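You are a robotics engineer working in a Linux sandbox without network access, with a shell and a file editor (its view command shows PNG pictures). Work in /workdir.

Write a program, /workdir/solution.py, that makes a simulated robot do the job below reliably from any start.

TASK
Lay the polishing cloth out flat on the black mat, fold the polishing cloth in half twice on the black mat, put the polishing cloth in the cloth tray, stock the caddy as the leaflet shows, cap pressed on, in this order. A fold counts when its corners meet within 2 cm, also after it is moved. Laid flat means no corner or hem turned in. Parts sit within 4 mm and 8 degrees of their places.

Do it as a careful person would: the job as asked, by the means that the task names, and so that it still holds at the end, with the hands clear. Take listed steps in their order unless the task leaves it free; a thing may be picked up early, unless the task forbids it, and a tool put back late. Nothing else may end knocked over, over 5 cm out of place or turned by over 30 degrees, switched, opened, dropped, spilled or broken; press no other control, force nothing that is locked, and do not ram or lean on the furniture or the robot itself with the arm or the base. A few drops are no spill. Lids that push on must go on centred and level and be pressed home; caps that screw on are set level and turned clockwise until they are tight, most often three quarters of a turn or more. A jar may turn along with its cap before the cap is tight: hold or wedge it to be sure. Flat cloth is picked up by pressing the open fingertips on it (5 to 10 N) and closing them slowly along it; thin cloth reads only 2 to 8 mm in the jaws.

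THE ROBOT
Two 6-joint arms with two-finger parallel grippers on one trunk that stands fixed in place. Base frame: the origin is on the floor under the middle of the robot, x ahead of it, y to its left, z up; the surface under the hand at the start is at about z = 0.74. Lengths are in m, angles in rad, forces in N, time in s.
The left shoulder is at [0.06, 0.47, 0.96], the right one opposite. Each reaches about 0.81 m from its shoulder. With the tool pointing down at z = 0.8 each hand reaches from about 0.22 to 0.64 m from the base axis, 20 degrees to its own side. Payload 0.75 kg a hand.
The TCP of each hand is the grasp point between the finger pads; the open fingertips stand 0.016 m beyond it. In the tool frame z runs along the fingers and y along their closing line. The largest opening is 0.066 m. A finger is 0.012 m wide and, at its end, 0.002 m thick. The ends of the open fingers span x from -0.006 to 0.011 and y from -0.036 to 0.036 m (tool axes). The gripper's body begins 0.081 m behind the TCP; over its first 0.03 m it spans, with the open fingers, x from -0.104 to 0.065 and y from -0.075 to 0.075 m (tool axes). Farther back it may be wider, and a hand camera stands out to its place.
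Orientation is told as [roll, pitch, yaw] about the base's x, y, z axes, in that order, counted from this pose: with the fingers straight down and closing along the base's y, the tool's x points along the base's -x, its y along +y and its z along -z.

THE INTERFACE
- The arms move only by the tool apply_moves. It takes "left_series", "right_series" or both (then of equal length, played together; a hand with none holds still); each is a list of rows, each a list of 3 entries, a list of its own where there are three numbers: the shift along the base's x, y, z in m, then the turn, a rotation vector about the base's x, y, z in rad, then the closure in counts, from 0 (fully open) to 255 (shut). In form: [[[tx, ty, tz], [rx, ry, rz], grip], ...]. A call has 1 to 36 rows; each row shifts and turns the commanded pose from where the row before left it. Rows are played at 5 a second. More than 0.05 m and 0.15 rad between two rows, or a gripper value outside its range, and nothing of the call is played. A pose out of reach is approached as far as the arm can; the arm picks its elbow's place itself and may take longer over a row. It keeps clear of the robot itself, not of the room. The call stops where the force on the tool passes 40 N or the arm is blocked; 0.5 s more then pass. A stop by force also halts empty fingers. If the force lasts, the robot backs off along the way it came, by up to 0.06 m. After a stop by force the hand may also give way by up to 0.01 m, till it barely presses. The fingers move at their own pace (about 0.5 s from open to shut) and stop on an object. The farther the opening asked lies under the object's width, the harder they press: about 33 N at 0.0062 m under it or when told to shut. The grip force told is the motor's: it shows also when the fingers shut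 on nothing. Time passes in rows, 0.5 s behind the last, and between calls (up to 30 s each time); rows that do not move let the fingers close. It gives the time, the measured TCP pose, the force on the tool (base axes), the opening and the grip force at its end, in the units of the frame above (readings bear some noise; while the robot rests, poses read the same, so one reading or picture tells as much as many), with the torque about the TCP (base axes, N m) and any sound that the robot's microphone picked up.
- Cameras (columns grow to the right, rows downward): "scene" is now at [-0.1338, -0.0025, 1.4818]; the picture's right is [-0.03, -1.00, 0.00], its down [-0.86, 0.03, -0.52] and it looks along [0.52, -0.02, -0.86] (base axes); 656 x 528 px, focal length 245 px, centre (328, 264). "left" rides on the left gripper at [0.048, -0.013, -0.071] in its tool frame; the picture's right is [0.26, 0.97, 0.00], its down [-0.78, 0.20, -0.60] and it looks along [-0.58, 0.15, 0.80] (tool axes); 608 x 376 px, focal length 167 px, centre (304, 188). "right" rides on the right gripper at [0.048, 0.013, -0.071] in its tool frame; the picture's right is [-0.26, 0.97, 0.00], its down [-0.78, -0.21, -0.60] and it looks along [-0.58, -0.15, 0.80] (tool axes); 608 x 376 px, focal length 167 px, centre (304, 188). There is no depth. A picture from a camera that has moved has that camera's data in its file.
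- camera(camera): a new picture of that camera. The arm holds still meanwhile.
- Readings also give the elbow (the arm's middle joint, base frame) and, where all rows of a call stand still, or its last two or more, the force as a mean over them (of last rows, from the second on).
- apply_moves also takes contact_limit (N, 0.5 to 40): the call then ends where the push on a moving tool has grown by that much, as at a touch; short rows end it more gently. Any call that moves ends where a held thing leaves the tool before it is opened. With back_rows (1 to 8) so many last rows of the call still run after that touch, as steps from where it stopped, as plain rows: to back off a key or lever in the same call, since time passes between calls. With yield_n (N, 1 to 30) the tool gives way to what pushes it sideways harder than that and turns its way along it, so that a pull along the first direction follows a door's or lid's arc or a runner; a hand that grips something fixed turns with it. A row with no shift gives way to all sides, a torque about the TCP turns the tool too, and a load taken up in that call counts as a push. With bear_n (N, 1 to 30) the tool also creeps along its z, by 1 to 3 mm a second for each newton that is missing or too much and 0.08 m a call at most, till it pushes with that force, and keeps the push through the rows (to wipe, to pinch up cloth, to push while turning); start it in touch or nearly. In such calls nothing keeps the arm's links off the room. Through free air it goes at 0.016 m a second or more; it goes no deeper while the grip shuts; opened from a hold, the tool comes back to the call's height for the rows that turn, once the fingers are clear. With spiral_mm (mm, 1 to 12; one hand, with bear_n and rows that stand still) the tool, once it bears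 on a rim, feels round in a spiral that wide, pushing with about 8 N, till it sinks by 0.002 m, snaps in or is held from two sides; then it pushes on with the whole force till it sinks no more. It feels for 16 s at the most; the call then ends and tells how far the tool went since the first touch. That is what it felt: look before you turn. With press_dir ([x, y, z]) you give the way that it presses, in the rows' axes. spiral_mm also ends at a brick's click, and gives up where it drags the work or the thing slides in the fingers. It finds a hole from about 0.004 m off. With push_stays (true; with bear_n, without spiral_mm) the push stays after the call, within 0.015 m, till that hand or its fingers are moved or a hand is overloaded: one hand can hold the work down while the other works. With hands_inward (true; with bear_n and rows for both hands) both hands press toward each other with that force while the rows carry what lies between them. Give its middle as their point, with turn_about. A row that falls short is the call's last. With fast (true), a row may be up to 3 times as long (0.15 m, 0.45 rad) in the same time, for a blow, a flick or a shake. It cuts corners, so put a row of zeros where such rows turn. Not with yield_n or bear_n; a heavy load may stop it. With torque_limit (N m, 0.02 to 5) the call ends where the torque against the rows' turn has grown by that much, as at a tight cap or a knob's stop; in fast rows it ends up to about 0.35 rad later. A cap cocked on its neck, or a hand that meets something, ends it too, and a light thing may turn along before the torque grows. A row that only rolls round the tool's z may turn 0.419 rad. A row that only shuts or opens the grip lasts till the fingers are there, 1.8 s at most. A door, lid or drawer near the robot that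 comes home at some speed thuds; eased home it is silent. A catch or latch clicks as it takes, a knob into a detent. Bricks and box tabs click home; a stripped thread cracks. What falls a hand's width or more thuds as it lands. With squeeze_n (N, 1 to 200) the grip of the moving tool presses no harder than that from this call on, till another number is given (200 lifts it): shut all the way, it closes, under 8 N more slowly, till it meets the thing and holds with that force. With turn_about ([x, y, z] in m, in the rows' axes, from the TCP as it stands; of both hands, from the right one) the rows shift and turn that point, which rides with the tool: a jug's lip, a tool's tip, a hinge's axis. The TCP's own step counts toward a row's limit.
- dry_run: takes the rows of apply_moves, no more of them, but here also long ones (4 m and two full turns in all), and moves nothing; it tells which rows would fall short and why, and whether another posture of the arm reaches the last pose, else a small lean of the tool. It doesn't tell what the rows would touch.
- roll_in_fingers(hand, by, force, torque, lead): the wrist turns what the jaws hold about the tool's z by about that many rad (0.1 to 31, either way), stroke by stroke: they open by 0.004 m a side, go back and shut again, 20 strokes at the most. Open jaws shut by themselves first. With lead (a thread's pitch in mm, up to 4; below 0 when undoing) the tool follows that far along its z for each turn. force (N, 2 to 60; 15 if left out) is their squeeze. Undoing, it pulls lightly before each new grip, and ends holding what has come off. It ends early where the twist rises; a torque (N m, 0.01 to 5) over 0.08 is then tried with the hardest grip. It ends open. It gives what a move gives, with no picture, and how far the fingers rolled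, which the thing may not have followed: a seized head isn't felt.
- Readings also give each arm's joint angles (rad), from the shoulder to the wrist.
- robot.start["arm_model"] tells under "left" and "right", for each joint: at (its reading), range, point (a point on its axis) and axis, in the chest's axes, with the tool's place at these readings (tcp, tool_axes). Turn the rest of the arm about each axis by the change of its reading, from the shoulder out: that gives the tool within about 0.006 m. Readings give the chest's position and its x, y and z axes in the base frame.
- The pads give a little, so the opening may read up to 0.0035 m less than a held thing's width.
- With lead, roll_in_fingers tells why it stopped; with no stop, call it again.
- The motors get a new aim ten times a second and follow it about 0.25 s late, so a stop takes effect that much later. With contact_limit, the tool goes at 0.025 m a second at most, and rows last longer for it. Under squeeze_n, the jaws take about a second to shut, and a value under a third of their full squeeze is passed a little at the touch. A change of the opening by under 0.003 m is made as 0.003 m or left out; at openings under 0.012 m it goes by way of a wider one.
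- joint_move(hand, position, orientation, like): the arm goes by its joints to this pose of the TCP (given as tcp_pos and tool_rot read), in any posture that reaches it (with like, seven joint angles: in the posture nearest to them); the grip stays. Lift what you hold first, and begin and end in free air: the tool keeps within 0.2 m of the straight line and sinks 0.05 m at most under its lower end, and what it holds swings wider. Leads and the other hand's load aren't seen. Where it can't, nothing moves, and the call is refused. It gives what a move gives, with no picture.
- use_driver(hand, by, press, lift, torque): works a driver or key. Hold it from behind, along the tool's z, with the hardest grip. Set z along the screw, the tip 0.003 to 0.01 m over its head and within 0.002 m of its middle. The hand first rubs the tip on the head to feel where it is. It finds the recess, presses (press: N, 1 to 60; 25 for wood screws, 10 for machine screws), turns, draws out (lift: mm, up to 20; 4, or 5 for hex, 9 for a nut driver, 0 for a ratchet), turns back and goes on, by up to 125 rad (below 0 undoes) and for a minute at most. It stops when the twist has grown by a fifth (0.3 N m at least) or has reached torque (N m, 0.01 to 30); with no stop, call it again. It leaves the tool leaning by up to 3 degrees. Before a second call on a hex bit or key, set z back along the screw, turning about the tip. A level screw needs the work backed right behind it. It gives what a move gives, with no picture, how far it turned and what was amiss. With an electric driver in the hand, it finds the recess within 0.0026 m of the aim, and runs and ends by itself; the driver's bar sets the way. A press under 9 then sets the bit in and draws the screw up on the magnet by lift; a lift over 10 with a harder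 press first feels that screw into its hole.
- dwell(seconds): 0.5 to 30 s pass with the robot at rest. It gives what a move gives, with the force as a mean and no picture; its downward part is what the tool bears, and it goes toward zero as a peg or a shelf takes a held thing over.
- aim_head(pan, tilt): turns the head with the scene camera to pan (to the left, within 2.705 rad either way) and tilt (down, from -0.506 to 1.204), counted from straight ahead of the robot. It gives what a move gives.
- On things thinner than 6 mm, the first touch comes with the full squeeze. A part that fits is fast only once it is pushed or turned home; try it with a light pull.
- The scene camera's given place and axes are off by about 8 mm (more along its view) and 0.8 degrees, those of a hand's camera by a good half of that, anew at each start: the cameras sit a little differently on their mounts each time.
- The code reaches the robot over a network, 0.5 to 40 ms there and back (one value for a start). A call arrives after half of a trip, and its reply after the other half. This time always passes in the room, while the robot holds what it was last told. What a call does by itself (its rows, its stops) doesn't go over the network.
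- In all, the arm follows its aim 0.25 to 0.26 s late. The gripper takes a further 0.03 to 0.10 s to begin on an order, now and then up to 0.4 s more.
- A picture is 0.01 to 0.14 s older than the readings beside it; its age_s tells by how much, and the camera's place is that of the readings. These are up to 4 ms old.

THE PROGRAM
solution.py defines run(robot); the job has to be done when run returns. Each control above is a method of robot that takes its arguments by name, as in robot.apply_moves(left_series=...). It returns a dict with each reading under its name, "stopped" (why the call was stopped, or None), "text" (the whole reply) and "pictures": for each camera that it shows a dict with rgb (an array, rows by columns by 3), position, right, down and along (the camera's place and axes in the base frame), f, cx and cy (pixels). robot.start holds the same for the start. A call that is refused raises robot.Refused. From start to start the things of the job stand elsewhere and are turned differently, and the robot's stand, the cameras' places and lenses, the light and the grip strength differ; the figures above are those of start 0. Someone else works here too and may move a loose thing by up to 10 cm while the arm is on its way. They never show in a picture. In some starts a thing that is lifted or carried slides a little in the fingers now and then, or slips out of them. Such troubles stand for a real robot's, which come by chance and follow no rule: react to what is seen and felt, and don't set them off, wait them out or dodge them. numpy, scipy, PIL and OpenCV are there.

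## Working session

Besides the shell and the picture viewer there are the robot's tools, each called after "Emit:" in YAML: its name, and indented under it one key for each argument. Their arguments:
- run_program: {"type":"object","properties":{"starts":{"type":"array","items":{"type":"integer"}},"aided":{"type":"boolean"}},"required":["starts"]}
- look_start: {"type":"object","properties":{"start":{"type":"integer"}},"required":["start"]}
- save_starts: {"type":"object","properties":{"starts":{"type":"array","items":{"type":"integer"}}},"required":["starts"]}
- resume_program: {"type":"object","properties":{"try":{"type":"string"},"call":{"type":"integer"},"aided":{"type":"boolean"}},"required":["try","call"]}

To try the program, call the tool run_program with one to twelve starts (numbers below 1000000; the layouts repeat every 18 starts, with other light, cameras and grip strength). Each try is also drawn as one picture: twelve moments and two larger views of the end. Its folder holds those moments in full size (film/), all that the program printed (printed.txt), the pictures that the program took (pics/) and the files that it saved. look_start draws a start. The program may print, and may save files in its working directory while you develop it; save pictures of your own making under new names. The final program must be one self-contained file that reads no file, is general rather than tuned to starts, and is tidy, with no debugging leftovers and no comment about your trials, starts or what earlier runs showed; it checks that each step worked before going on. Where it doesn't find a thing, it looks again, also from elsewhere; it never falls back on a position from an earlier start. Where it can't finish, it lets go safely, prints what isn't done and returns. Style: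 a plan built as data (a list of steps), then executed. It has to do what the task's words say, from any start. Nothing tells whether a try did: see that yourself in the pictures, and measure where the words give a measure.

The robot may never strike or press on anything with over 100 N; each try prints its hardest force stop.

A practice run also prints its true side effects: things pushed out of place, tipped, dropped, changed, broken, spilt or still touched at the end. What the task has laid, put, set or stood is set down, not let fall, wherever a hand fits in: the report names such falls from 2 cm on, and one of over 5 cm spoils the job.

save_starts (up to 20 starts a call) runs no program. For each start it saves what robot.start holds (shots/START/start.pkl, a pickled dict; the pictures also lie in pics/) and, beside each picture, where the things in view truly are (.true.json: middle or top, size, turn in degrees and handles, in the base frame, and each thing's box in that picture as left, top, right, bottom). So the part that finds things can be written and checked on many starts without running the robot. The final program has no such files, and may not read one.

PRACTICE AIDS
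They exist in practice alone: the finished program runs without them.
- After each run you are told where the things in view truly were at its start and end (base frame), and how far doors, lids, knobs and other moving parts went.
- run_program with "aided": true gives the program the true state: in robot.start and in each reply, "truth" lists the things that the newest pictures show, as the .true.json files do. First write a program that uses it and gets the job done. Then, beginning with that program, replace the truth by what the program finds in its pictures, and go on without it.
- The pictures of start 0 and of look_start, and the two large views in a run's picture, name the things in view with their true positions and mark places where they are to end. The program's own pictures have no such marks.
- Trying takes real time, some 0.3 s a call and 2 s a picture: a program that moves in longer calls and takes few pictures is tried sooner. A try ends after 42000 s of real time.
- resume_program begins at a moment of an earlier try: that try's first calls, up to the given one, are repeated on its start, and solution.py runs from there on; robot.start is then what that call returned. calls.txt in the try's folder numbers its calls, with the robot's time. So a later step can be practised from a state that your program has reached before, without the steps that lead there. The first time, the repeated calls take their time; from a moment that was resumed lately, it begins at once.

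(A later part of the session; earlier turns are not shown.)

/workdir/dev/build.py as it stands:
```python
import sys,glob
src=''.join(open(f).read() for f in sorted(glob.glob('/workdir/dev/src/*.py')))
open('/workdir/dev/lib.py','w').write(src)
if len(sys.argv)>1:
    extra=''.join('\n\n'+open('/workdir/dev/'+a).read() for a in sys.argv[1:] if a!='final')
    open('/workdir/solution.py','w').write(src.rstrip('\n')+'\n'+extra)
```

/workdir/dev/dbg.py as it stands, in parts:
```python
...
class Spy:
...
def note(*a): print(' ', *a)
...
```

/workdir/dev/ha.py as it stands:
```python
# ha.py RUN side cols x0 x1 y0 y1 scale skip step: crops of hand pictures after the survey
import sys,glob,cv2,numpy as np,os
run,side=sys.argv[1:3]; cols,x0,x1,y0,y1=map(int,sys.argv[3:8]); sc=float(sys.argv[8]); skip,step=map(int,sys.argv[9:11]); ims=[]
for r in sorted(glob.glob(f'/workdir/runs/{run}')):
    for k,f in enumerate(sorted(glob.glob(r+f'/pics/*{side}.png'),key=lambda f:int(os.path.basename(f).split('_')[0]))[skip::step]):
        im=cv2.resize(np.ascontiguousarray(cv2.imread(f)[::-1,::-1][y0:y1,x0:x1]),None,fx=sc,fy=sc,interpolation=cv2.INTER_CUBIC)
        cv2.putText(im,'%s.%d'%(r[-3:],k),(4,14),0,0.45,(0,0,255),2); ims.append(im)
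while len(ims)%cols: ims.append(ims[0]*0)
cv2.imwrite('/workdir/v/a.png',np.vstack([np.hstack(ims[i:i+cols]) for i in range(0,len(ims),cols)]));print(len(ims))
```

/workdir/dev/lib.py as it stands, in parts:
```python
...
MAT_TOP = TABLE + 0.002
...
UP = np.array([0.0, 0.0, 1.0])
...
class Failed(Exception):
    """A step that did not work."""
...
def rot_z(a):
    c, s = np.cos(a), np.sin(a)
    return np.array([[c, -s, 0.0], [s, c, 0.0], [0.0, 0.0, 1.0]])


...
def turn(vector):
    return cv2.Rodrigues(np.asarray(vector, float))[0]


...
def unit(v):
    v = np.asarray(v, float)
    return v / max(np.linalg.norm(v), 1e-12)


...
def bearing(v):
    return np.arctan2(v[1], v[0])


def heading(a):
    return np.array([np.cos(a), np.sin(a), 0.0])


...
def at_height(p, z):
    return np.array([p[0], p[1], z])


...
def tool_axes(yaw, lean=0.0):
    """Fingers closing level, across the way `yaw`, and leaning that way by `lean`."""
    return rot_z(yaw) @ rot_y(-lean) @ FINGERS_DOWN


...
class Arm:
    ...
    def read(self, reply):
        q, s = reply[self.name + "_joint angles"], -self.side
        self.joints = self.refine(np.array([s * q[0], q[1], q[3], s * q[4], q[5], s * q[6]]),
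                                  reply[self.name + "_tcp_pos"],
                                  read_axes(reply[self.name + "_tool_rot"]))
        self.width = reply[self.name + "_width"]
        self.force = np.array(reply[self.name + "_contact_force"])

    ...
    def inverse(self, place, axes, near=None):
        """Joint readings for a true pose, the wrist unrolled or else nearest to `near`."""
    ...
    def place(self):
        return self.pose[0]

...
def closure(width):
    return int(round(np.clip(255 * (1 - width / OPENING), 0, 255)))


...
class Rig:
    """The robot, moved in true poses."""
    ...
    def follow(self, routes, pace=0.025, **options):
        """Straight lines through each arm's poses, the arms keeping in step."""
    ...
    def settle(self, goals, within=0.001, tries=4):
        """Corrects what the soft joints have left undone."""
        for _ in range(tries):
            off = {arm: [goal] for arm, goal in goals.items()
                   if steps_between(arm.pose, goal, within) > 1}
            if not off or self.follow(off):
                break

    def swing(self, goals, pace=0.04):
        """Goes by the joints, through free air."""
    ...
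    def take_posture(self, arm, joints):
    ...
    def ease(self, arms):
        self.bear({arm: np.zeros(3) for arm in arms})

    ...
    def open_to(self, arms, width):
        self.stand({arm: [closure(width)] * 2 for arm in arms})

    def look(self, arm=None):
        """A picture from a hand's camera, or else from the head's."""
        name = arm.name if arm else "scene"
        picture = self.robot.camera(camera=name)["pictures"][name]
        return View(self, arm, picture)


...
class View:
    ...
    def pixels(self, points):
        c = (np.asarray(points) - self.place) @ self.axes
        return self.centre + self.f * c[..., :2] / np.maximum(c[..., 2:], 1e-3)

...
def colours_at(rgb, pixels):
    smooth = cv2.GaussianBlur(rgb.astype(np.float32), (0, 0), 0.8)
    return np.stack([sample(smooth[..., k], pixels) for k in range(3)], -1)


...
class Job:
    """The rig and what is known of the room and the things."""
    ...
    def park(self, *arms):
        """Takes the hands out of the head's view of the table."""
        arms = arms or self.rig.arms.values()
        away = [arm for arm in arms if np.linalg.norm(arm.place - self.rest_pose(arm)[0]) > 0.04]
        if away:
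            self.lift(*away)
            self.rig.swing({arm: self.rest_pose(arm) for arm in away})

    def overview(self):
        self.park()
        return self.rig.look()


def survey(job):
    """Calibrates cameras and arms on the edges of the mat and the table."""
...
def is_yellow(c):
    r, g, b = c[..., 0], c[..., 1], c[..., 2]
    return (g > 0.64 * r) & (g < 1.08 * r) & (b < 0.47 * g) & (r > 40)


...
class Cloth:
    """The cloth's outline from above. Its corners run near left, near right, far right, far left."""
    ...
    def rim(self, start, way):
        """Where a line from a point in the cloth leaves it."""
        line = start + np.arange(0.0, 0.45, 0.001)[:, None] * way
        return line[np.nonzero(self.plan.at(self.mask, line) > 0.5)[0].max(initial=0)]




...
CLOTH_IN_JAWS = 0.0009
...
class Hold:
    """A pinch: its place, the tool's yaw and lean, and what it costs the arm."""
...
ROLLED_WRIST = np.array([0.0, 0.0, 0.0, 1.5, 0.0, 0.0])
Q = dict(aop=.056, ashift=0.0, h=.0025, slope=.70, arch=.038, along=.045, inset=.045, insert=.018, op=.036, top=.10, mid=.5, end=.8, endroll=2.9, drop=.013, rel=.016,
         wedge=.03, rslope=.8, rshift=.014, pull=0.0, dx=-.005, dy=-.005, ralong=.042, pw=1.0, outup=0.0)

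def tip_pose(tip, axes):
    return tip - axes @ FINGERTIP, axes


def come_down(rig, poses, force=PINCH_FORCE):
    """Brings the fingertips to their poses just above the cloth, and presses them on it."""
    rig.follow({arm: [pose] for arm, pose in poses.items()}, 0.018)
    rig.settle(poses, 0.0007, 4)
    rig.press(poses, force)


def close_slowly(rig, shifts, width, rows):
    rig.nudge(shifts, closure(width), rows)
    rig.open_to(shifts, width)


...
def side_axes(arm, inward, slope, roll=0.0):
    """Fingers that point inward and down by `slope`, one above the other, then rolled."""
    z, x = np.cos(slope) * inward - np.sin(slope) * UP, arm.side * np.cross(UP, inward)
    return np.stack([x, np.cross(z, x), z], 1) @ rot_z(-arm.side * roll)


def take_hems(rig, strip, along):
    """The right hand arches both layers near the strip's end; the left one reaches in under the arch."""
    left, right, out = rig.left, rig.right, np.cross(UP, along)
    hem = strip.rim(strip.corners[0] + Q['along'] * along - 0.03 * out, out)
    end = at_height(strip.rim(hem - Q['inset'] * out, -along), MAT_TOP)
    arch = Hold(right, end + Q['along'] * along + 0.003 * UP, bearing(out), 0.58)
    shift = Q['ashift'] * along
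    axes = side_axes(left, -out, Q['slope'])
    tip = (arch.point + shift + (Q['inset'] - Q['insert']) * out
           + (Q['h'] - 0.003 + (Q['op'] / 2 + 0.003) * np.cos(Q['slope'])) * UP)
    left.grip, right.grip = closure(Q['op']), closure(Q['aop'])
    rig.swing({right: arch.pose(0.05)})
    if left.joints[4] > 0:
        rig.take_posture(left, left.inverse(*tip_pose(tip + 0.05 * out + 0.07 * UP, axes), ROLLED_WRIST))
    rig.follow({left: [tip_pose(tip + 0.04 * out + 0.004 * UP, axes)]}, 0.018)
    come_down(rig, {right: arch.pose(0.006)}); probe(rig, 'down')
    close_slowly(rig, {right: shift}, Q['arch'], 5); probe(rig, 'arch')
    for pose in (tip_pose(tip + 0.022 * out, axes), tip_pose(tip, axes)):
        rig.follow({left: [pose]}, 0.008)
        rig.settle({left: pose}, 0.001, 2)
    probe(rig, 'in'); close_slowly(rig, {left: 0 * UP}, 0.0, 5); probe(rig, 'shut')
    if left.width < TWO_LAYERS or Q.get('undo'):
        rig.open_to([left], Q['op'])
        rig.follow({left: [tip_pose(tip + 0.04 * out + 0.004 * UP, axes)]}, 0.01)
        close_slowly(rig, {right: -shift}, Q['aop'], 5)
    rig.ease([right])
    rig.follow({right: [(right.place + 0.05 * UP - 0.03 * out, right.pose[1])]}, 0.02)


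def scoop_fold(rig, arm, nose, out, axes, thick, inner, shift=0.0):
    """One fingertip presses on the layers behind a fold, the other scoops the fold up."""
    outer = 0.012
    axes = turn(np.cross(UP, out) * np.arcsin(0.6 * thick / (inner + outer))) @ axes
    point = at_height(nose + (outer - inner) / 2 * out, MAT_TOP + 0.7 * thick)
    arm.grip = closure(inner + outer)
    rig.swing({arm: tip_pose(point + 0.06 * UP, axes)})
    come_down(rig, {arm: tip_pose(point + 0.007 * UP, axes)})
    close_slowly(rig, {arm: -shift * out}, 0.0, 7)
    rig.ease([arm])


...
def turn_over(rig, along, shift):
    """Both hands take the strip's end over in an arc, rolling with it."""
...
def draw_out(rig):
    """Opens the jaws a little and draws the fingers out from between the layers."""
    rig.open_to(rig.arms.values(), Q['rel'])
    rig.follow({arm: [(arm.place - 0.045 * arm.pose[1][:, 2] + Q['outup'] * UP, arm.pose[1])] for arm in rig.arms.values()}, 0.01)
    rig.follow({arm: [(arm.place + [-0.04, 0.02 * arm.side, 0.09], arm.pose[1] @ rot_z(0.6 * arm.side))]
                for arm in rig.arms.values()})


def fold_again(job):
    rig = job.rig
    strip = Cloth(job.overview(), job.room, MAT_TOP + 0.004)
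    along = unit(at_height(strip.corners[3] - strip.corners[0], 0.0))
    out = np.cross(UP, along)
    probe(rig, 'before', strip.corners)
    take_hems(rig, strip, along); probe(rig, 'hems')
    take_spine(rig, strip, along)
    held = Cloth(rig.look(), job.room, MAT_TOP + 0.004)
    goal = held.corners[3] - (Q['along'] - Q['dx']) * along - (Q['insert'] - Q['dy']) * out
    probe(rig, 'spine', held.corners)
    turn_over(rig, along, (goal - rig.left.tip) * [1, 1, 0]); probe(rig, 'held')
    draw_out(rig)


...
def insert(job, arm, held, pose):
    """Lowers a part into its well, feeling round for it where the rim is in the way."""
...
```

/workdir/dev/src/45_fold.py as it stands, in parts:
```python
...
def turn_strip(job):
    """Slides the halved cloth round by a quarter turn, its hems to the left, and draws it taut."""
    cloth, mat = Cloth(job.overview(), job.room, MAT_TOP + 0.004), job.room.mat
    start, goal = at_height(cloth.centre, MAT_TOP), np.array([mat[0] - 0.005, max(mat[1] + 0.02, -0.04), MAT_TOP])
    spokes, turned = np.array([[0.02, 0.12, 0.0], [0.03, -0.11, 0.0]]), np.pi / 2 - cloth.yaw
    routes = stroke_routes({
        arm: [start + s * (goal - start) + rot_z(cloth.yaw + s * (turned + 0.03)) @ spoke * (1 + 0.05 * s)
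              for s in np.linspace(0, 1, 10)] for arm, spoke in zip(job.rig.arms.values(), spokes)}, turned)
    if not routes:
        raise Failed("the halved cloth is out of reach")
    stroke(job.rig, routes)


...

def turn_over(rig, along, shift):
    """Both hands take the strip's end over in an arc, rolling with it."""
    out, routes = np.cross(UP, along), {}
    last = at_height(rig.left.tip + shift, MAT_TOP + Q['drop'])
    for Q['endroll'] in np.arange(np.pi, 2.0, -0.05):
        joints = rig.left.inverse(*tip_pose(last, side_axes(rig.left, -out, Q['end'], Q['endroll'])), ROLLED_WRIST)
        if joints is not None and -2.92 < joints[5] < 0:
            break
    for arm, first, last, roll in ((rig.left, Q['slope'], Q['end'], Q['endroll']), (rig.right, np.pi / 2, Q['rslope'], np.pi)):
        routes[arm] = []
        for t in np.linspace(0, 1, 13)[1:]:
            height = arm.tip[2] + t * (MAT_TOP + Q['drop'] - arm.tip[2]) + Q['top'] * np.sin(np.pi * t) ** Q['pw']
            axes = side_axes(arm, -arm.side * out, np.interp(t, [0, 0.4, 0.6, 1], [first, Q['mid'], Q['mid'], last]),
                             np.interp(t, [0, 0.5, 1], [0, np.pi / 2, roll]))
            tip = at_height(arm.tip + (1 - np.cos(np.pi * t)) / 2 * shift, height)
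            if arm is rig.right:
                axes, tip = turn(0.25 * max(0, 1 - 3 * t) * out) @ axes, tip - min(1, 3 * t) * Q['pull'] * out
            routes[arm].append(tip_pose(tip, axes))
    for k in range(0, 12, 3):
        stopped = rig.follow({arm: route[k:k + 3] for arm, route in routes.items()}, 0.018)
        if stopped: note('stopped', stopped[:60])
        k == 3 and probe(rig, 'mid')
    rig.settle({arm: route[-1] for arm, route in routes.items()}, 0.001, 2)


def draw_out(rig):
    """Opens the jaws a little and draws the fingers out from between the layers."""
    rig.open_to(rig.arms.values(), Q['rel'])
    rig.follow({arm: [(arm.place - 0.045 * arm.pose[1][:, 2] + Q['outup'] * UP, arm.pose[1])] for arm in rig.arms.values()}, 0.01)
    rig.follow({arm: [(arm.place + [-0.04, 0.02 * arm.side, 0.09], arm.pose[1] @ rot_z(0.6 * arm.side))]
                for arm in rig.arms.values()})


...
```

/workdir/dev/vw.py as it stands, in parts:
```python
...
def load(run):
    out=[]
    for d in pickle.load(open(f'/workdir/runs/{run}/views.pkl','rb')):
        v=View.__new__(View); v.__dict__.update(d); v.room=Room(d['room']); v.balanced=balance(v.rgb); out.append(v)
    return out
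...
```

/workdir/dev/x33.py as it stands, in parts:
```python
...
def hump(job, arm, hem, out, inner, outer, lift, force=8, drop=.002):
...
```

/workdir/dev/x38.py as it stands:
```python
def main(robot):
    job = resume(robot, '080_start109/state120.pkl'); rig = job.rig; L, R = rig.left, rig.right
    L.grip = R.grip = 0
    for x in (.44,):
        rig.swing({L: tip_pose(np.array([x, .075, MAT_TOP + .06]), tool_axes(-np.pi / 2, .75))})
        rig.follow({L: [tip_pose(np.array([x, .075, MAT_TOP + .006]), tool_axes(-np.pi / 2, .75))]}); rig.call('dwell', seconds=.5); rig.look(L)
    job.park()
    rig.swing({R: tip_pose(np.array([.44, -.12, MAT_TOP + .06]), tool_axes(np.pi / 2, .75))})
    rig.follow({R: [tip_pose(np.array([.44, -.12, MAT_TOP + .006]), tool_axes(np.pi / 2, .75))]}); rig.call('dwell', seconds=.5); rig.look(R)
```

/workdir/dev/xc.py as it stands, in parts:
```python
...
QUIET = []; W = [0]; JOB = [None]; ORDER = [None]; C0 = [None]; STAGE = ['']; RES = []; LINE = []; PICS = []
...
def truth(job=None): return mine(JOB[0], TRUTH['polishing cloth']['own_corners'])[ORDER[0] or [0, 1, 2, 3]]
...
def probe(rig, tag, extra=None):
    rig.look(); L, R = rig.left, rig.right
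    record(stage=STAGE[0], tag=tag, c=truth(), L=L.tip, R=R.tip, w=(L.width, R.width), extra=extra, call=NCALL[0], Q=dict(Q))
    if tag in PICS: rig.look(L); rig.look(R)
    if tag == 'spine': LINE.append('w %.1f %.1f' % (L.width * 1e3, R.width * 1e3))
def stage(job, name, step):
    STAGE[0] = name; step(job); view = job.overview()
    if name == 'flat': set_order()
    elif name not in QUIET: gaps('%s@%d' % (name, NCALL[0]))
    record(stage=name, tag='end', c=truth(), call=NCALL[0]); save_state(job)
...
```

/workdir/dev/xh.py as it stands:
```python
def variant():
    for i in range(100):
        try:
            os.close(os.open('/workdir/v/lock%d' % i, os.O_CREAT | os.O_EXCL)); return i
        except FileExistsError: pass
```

View /workdir/v/a.png

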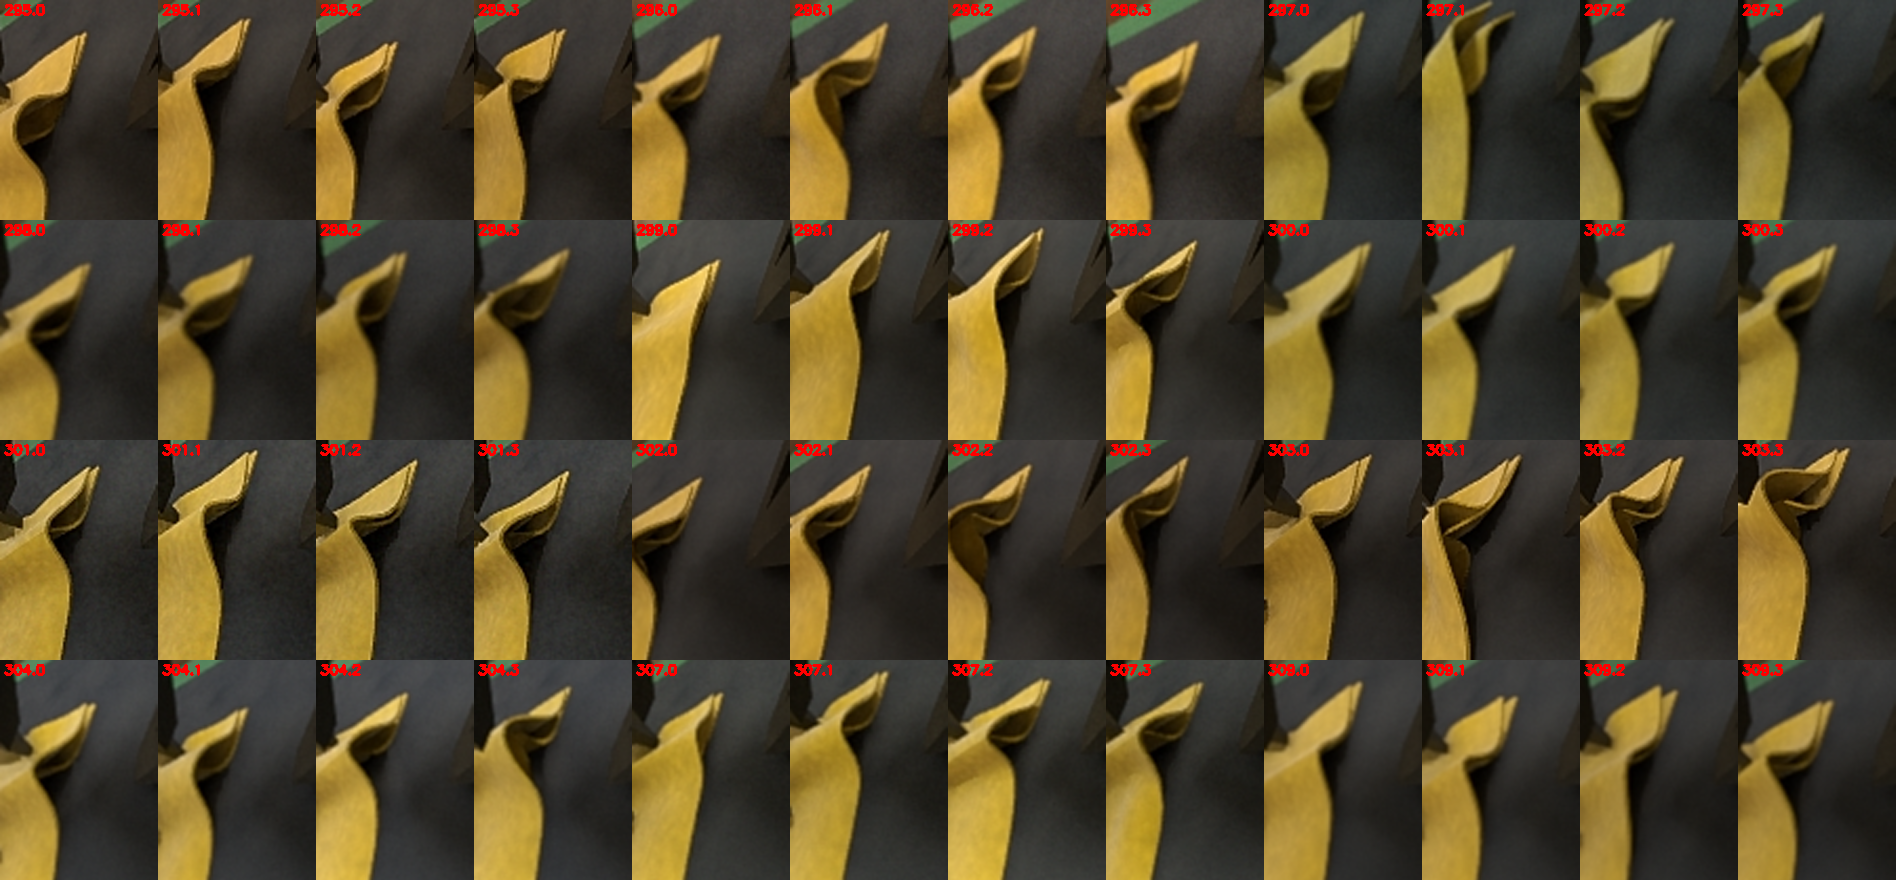

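```bash
cd /workdir
python3 - <<'E'
s=open('/workdir/dev/src/45_fold.py').read()
a=s.index("def take_hems"); b=s.index("def scoop_fold")
s=s[:a]+'''def take_hems(rig, strip, along):
    """The right hand arches both layers near the strip's end; the left one reaches in under the arch.
    Tells whether it has got both."""
    left, right, out = rig.left, rig.right, np.cross(UP, along)
    hem = strip.rim(strip.corners[0] + Q['along'] * along - 0.03 * out, out)
    end = at_height(strip.rim(hem - Q['inset'] * out, -along), MAT_TOP)
    arch = Hold(right, end + Q['along'] * along + 0.003 * UP, bearing(out), 0.58)
    axes = side_axes(left, -out, Q['slope'])
    tip = (arch.point + (Q['inset'] - Q['insert']) * out - 0.002 * along
           + (Q['h'] - 0.003 + (Q['op'] / 2 + 0.003) * np.cos(Q['slope'])) * UP)
    outside = tip_pose(tip + 0.04 * out + 0.004 * UP, axes)
    left.grip, right.grip = closure(Q['op']), closure(Q['aop'])
    rig.swing({right: arch.pose(0.05)})
    if left.joints[4] > 0:
        rig.take_posture(left, left.inverse(*tip_pose(tip + 0.05 * out + 0.07 * UP, axes), ROLLED_WRIST))
    rig.follow({left: [outside]}, 0.018)
    come_down(rig, {right: arch.pose(0.006)}); probe(rig, 'down')
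    close_slowly(rig, {right: 0 * UP}, Q['arch'], 5); probe(rig, 'arch')
    for pose in (tip_pose(tip + 0.024 * out, axes), tip_pose(tip, axes)):
        rig.follow({left: [pose]}, 0.008)
        rig.settle({left: pose}, 0.001, 2)
    close_slowly(rig, {left: 0 * UP}, 0.0, 5)
    rig.ease([right])
    rig.follow({right: [(right.place + 0.05 * UP - 0.04 * out, right.pose[1])], left: [tip_pose(tip + 0.02 * UP, axes)]}, 0.015)
    view = rig.look(left)
    beneath = at_height(tip, MAT_TOP + 0.002) + np.array([a * along + b * out for a in np.arange(-0.01, 0.026, 0.003)
                                                        for b in np.arange(0.0, 0.013, 0.003)])
    share = is_yellow(colours_at(view.rgb, view.pixels(beneath))).mean()
    probe(rig, 'lifted', (share, view.pixels(beneath)))
    rig.follow({left: [tip_pose(tip, axes)]}, 0.01)
    if left.width > CLOTH_IN_JAWS and share < 0.15 and truly_both():
        return True
    rig.open_to([left], Q['op'])
    rig.follow({left: [outside]}, 0.01)
    return False


'''+s[b:]
s=s.replace("""    strip = Cloth(job.overview(), job.room, MAT_TOP + 0.004)
    along = unit(at_height(strip.corners[3] - strip.corners[0], 0.0))
    out = np.cross(UP, along)
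    probe(rig, 'before', strip.corners)
    take_hems(rig, strip, along); probe(rig, 'hems')
""","""    job.park()
    for _ in range(4):
        job.park(rig.right)
        strip = Cloth(rig.look(), job.room, MAT_TOP + 0.004)
        along = unit(at_height(strip.corners[3] - strip.corners[0], 0.0))
        probe(rig, 'before', strip.corners)
        if take_hems(rig, strip, along):
            break
    else:
        raise Failed("the fingers did not get both layers of the halved cloth")
    out = np.cross(UP, along)
""")
s=s.replace("arch=.038, along=.045, inset=.045, insert=.018","arch=.040, along=.045, inset=.034, insert=.021").replace("h=.0025","h=.002")
s=s.replace("(Q['insert'] - Q['dy'])","(Q['insert'] - Q['dy'] - 0.003)").replace("dx=-.005, dy=-.005","dx=-.002, dy=-.005")
open('/workdir/dev/src/45_fold.py','w').write(s)
s=open('/workdir/dev/xc.py').read()
s+='''def truly_both():
    c = truth(); ok = np.linalg.norm(c[0] - c[3]) < .02 and c[0, 2] > .75
    LINE.append('%s%.2f' % ('+' if ok else '-', RES[-1]['extra'][0])); return ok
'''
open('/workdir/dev/xc.py','w').write(s)
s=open('/workdir/dev/src/45_fold.py').read()
s=s.replace("if left.width > CLOTH_IN_JAWS and share < 0.15 and truly_both():","if truly_both() and left.width > CLOTH_IN_JAWS:")
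open('/workdir/dev/src/45_fold.py','w').write(s)
E
cat > dev/x44.py <<'E'
VARS = [{}, dict(pull=.008), dict(along=.041, aop=.052, arch=.036, inset=.03), dict(rel=.026, drop=.019), dict(wedge=.022, rshift=.01, pull=.004), dict(pull=.004, top=.085, pw=1.4)]
def main(robot):
    V = variant() % len(VARS); Q.update(VARS[V]); LINE.append('V%d' % V); QUIET.append('f1'); PICS.append('held')
    try:
        job = JOB[0] = Job(Spy(robot)); survey(job)
        for name, step in (('flat', lay_flat), ('f1', fold_once), ('turn', turn_strip), ('f2', fold_again), ('face', face_tray), ('tray', put_in_tray)): stage(job, name, step)
    finally: print(' | '.join(LINE))
E
rm -f v/lock*; python3 dev/build.py dbg.py xh.py xc.py x44.py
cat > dev/q6.py <<'E'
import sys,pickle; sys.path.insert(0,'/workdir/dev')
import lib
from lib import *
np.set_printoptions(precision=2,suppress=True,linewidth=170)
st=pickle.load(open('/workdir/shots/0/start.pkl','rb'))
class Rb: start=st
lib.probe=lambda *a:0; lib.note=print
for x0,y0,yaw in ((.335,.02,0),(.35,0,-.08),(.32,.03,.08),(.36,0,.05),(.36,0,-.12)):
  for e in (-.04,.04):
    rig=Rig(Rb); L,R=rig.left,rig.right; along=heading(yaw); out=np.cross(UP,along)
    for a in (L,R): a.error=np.r_[[0]*8,e,e,-e,[0]*6]
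    def play(paths,**o):
        for a,p in paths.items(): a.joints=p[-1]; log[a].extend(p)
    rig.play=play; rig.open_to=lambda *a:0; log={L:[],R:[]}
    t=np.array([x0,y0,.76]); L.joints=L.inverse(*tip_pose(t,side_axes(L,-out,.7)),ROLLED_WRIST); R.joints=R.inverse(*tip_pose(t-.105*out-.013*UP,tool_axes(bearing(-along),.25)))
    try: turn_over(rig,along,.21*along); draw_out(rig); r='ok'
    except Failed as f: r=f
    print(x0,y0,yaw,e,r,'roll %.2f'%Q['endroll'],*[(np.abs(np.diff(log[a],axis=0)).max().round(2),np.min(log[a],0)[2:],np.max(log[a],0)[2:]) for a in (L,R)])
E
python3 dev/q6.py | sed 's/array//g; s/np.float64//g'
```

```text
0.335 0.02 0 -0.04 ok roll 2.79 ((0.12), ([ 0.83,  1.37, -0.89, -2.92]), ([ 1.92,  2.32, -0.54,  0.73])) ((0.14), ([ 1.11,  0.29,  0.69, -2.69]), ([ 1.93,  1.64,  1.12, -0.17]))
0.335 0.02 0 0.04 ok roll 2.84 ((0.12), ([ 0.83,  1.29, -0.97, -2.89]), ([ 1.92,  2.24, -0.62,  0.81])) ((0.14), ([ 1.11,  0.21,  0.61, -2.61]), ([ 1.93,  1.56,  1.04, -0.09]))
0.35 0 -0.08 -0.04 a place is out of the left arm's reach roll 2.04 ((0.12), ([ 0.84,  1.59, -0.94, -1.83]), ([ 1.76,  2.13, -0.59,  0.56])) ((0.15), ([ 1.5 ,  0.3 ,  0.64, -2.75]), ([ 2.  ,  1.7 ,  1.08, -1.25]))
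0.35 0 -0.08 0.04 a place is out of the left arm's reach roll 2.04 ((0.12), ([ 0.84,  1.51, -1.02, -1.75]), ([ 1.76,  2.05, -0.67,  0.64])) ((0.15), ([ 1.5 ,  0.22,  0.56, -2.67]), ([ 2.  ,  1.62,  1.  , -1.17]))
0.32 0.03 0.08 -0.04 ok roll 2.89 ((0.12), ([ 1.15,  1.14, -0.78, -2.89]), ([ 2.03,  2.25, -0.51,  0.88])) ((0.13), ([ 0.97,  0.28,  0.73, -2.66]), ([ 1.87,  1.57,  1.15, -0.12]))
0.32 0.03 0.08 0.04 ok roll 2.99 ((0.12), ([ 1.15,  1.06, -0.86, -2.91]), ([ 2.03,  2.17, -0.59,  0.96])) ((0.13), ([ 0.97,  0.2 ,  0.65, -2.58]), ([ 1.87,  1.49,  1.07, -0.04]))
0.36 0 0.05 -0.04 a place is out of the left arm's reach roll 2.04 ((0.12), ([ 1.05,  1.42, -0.81, -1.77]), ([ 1.8 ,  2.06, -0.5 ,  0.62])) ((0.13), ([ 1.18,  0.27,  0.79, -2.65]), ([ 1.82,  1.49,  1.17, -1.11]))
0.36 0 0.05 0.04 a place is out of the left arm's reach roll 2.04 ((0.12), ([ 1.05,  1.34, -0.89, -1.69]), ([ 1.8 ,  1.98, -0.58,  0.7 ])) ((0.13), ([ 1.18,  0.19,  0.71, -2.57]), ([ 1.82,  1.41,  1.09, -1.03]))
0.36 0 -0.12 -0.04 a place is out of the left arm's reach roll 2.04 ((0.12), ([ 0.62,  1.68, -1.04, -1.92]), ([ 1.7 ,  2.19, -0.63,  0.51])) ((0.16), ([ 1.49,  0.3 ,  0.62, -2.75]), ([ 2.01,  1.74,  1.08, -1.26]))
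0.36 0 -0.12 0.04 a place is out of the left arm's reach roll 2.04 ((0.12), ([ 0.62,  1.6 , -1.12, -1.84]), ([ 1.7 ,  2.11, -0.71,  0.59])) ((0.16), ([ 1.49,  0.22,  0.54, -2.67]), ([ 2.01,  1.66,  1.  , -1.18]))
```

```bash
cd /workdir; python3 - <<'E'
s=open('/workdir/dev/src/45_fold.py').read()
a=s.index("def turn_over"); b=s.index("def draw_out")
s=s[:a]+'''def last_grip(arm, tip, inward, slope):
    """The least skew and the most roll with which a hand that has turned over reaches a place."""
    for skew, roll in itertools.product(np.arange(0.0, 0.7, 0.05), np.arange(np.pi, 2.4, -0.05)):
        joints = arm.inverse(*tip_pose(tip, side_axes(arm, rot_z(arm.side * skew) @ inward, slope, roll)), arm.joints)
        if joints is not None and joints[2] > 0.7 and -2.92 < joints[5] < 1.0:
            return skew, roll
    raise Failed("the far end of the halved cloth is out of reach")


def turn_over(rig, along, shift):
    """Both hands take the strip's end over in an arc, rolling with it."""
    out, routes = np.cross(UP, along), {}
    for arm, first, last, pull in ((rig.left, Q['slope'], Q['end'], 0.0), (rig.right, np.pi / 2, Q['rslope'], Q['pull'])):
        inward, routes[arm] = -arm.side * out, []
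        skew, roll = last_grip(arm, at_height(arm.tip + shift, MAT_TOP + Q['drop']), inward, last)
        Q[arm.name] = skew, roll
        for t in np.linspace(0, 1, 13)[1:]:
            height = arm.tip[2] + t * (MAT_TOP + Q['drop'] - arm.tip[2]) + Q['top'] * np.sin(np.pi * t) ** Q['pw']
            tip = arm.tip + (1 - np.cos(np.pi * t)) / 2 * shift - min(1, 3 * t) * pull * inward
            axes = side_axes(arm, rot_z(arm.side * skew * min(1, 1.3 * t)) @ inward,
                             np.interp(t, [0, 0.4, 0.6, 1], [first, Q['mid'], Q['mid'], last]),
                             np.interp(t, [0, 0.5, 1], [0, np.pi / 2, roll]))
            if arm is rig.right:
                axes = turn(0.25 * max(0, 1 - 3 * t) * out) @ axes
            routes[arm].append(tip_pose(at_height(tip, height), axes))
    for k in range(0, 12, 3):
        stopped = rig.follow({arm: route[k:k + 3] for arm, route in routes.items()}, 0.018)
        if stopped: note('stopped', stopped[:60])
        k == 3 and probe(rig, 'mid')
    rig.settle({arm: route[-1] for arm, route in routes.items()}, 0.001, 2)


'''+s[b:]
s=s.replace("np.array([mat[0] - 0.005, max(mat[1] + 0.02, -0.04), MAT_TOP])","np.array([mat[0] - 0.015, max(mat[1] + 0.02, -0.035), MAT_TOP])").replace("turned + 0.03","turned + 0.06")
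open('/workdir/dev/src/45_fold.py','w').write(s)
E
python3 dev/build.py dbg.py xh.py xc.py x44.py; sed -i "s/'roll %.2f'%Q\['endroll'\]/np.round(Q['left']+Q['right'],2)/" dev/q6.py; python3 dev/q6.py | sed 's/array//g; s/np.float64//g' | cut -c1-150
```

```text
0.335 0.02 0 -0.04 ok [0.   2.79 0.   3.14] ((0.12), ([ 0.83,  1.37, -0.89, -2.92]), ([ 1.92,  2.32, -0.54,  0.73])) ((0.14), ([ 1.11,  0.29,  0.69, -
0.335 0.02 0 0.04 ok [0.   2.84 0.   3.14] ((0.12), ([ 0.83,  1.29, -0.97, -2.89]), ([ 1.92,  2.24, -0.62,  0.81])) ((0.14), ([ 1.11,  0.21,  0.61, -2
0.35 0 -0.08 -0.04 ok [0.3  2.44 0.   3.14] ((0.12), ([ 0.76,  1.52, -0.69, -2.87]), ([ 1.78,  2.42, -0.58,  0.57])) ((0.15), ([ 1.25,  0.3 ,  0.64, -
0.35 0 -0.08 0.04 ok [0.3  2.54 0.   3.14] ((0.12), ([ 0.76,  1.44, -0.77, -2.89]), ([ 1.78,  2.34, -0.66,  0.65])) ((0.15), ([ 1.25,  0.22,  0.56, -2
0.32 0.03 0.08 -0.04 ok [0.   2.89 0.   3.14] ((0.12), ([ 1.15,  1.14, -0.78, -2.89]), ([ 2.03,  2.25, -0.51,  0.88])) ((0.13), ([ 0.97,  0.28,  0.73,
0.32 0.03 0.08 0.04 ok [0.   2.99 0.   3.14] ((0.12), ([ 1.15,  1.06, -0.86, -2.91]), ([ 2.03,  2.17, -0.59,  0.96])) ((0.13), ([ 0.97,  0.2 ,  0.65, 
0.36 0 0.05 -0.04 ok [0.1  2.59 0.   3.14] ((0.12), ([ 0.75,  1.41, -0.78, -2.9 ]), ([ 1.81,  2.38, -0.5 ,  0.62])) ((0.13), ([ 0.84,  0.27,  0.79, -2
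0.36 0 0.05 0.04 ok [0.1  2.69 0.   3.14] ((0.12), ([ 0.75,  1.33, -0.86, -2.92]), ([ 1.81,  2.3 , -0.58,  0.7 ])) ((0.13), ([ 0.84,  0.19,  0.71, -2.Traceback (most recent call last):
  File "/workdir/dev/q6.py", line 18, in <module>
    print(x0,y0,yaw,e,r,np.round(Q['left']+Q['right'],2),*[(np.abs(np.diff(log[a],axis=0)).max().round(2),np.min(log[a],0)[2:],np.max(log[a],0)[2:]) for a in (L,R)])
                                                            ~~~~~~~~~~~~~~~~~~~~~~~~~~~~~~~~~~^^
    return umr_maximum(a, axis, None, out, keepdims, initial, where)
ValueError: zero-size array to reduction operation maximum which has no identity
```

```bash
cd /workdir; rm -f v/lock*
```

```text
(no output)
```

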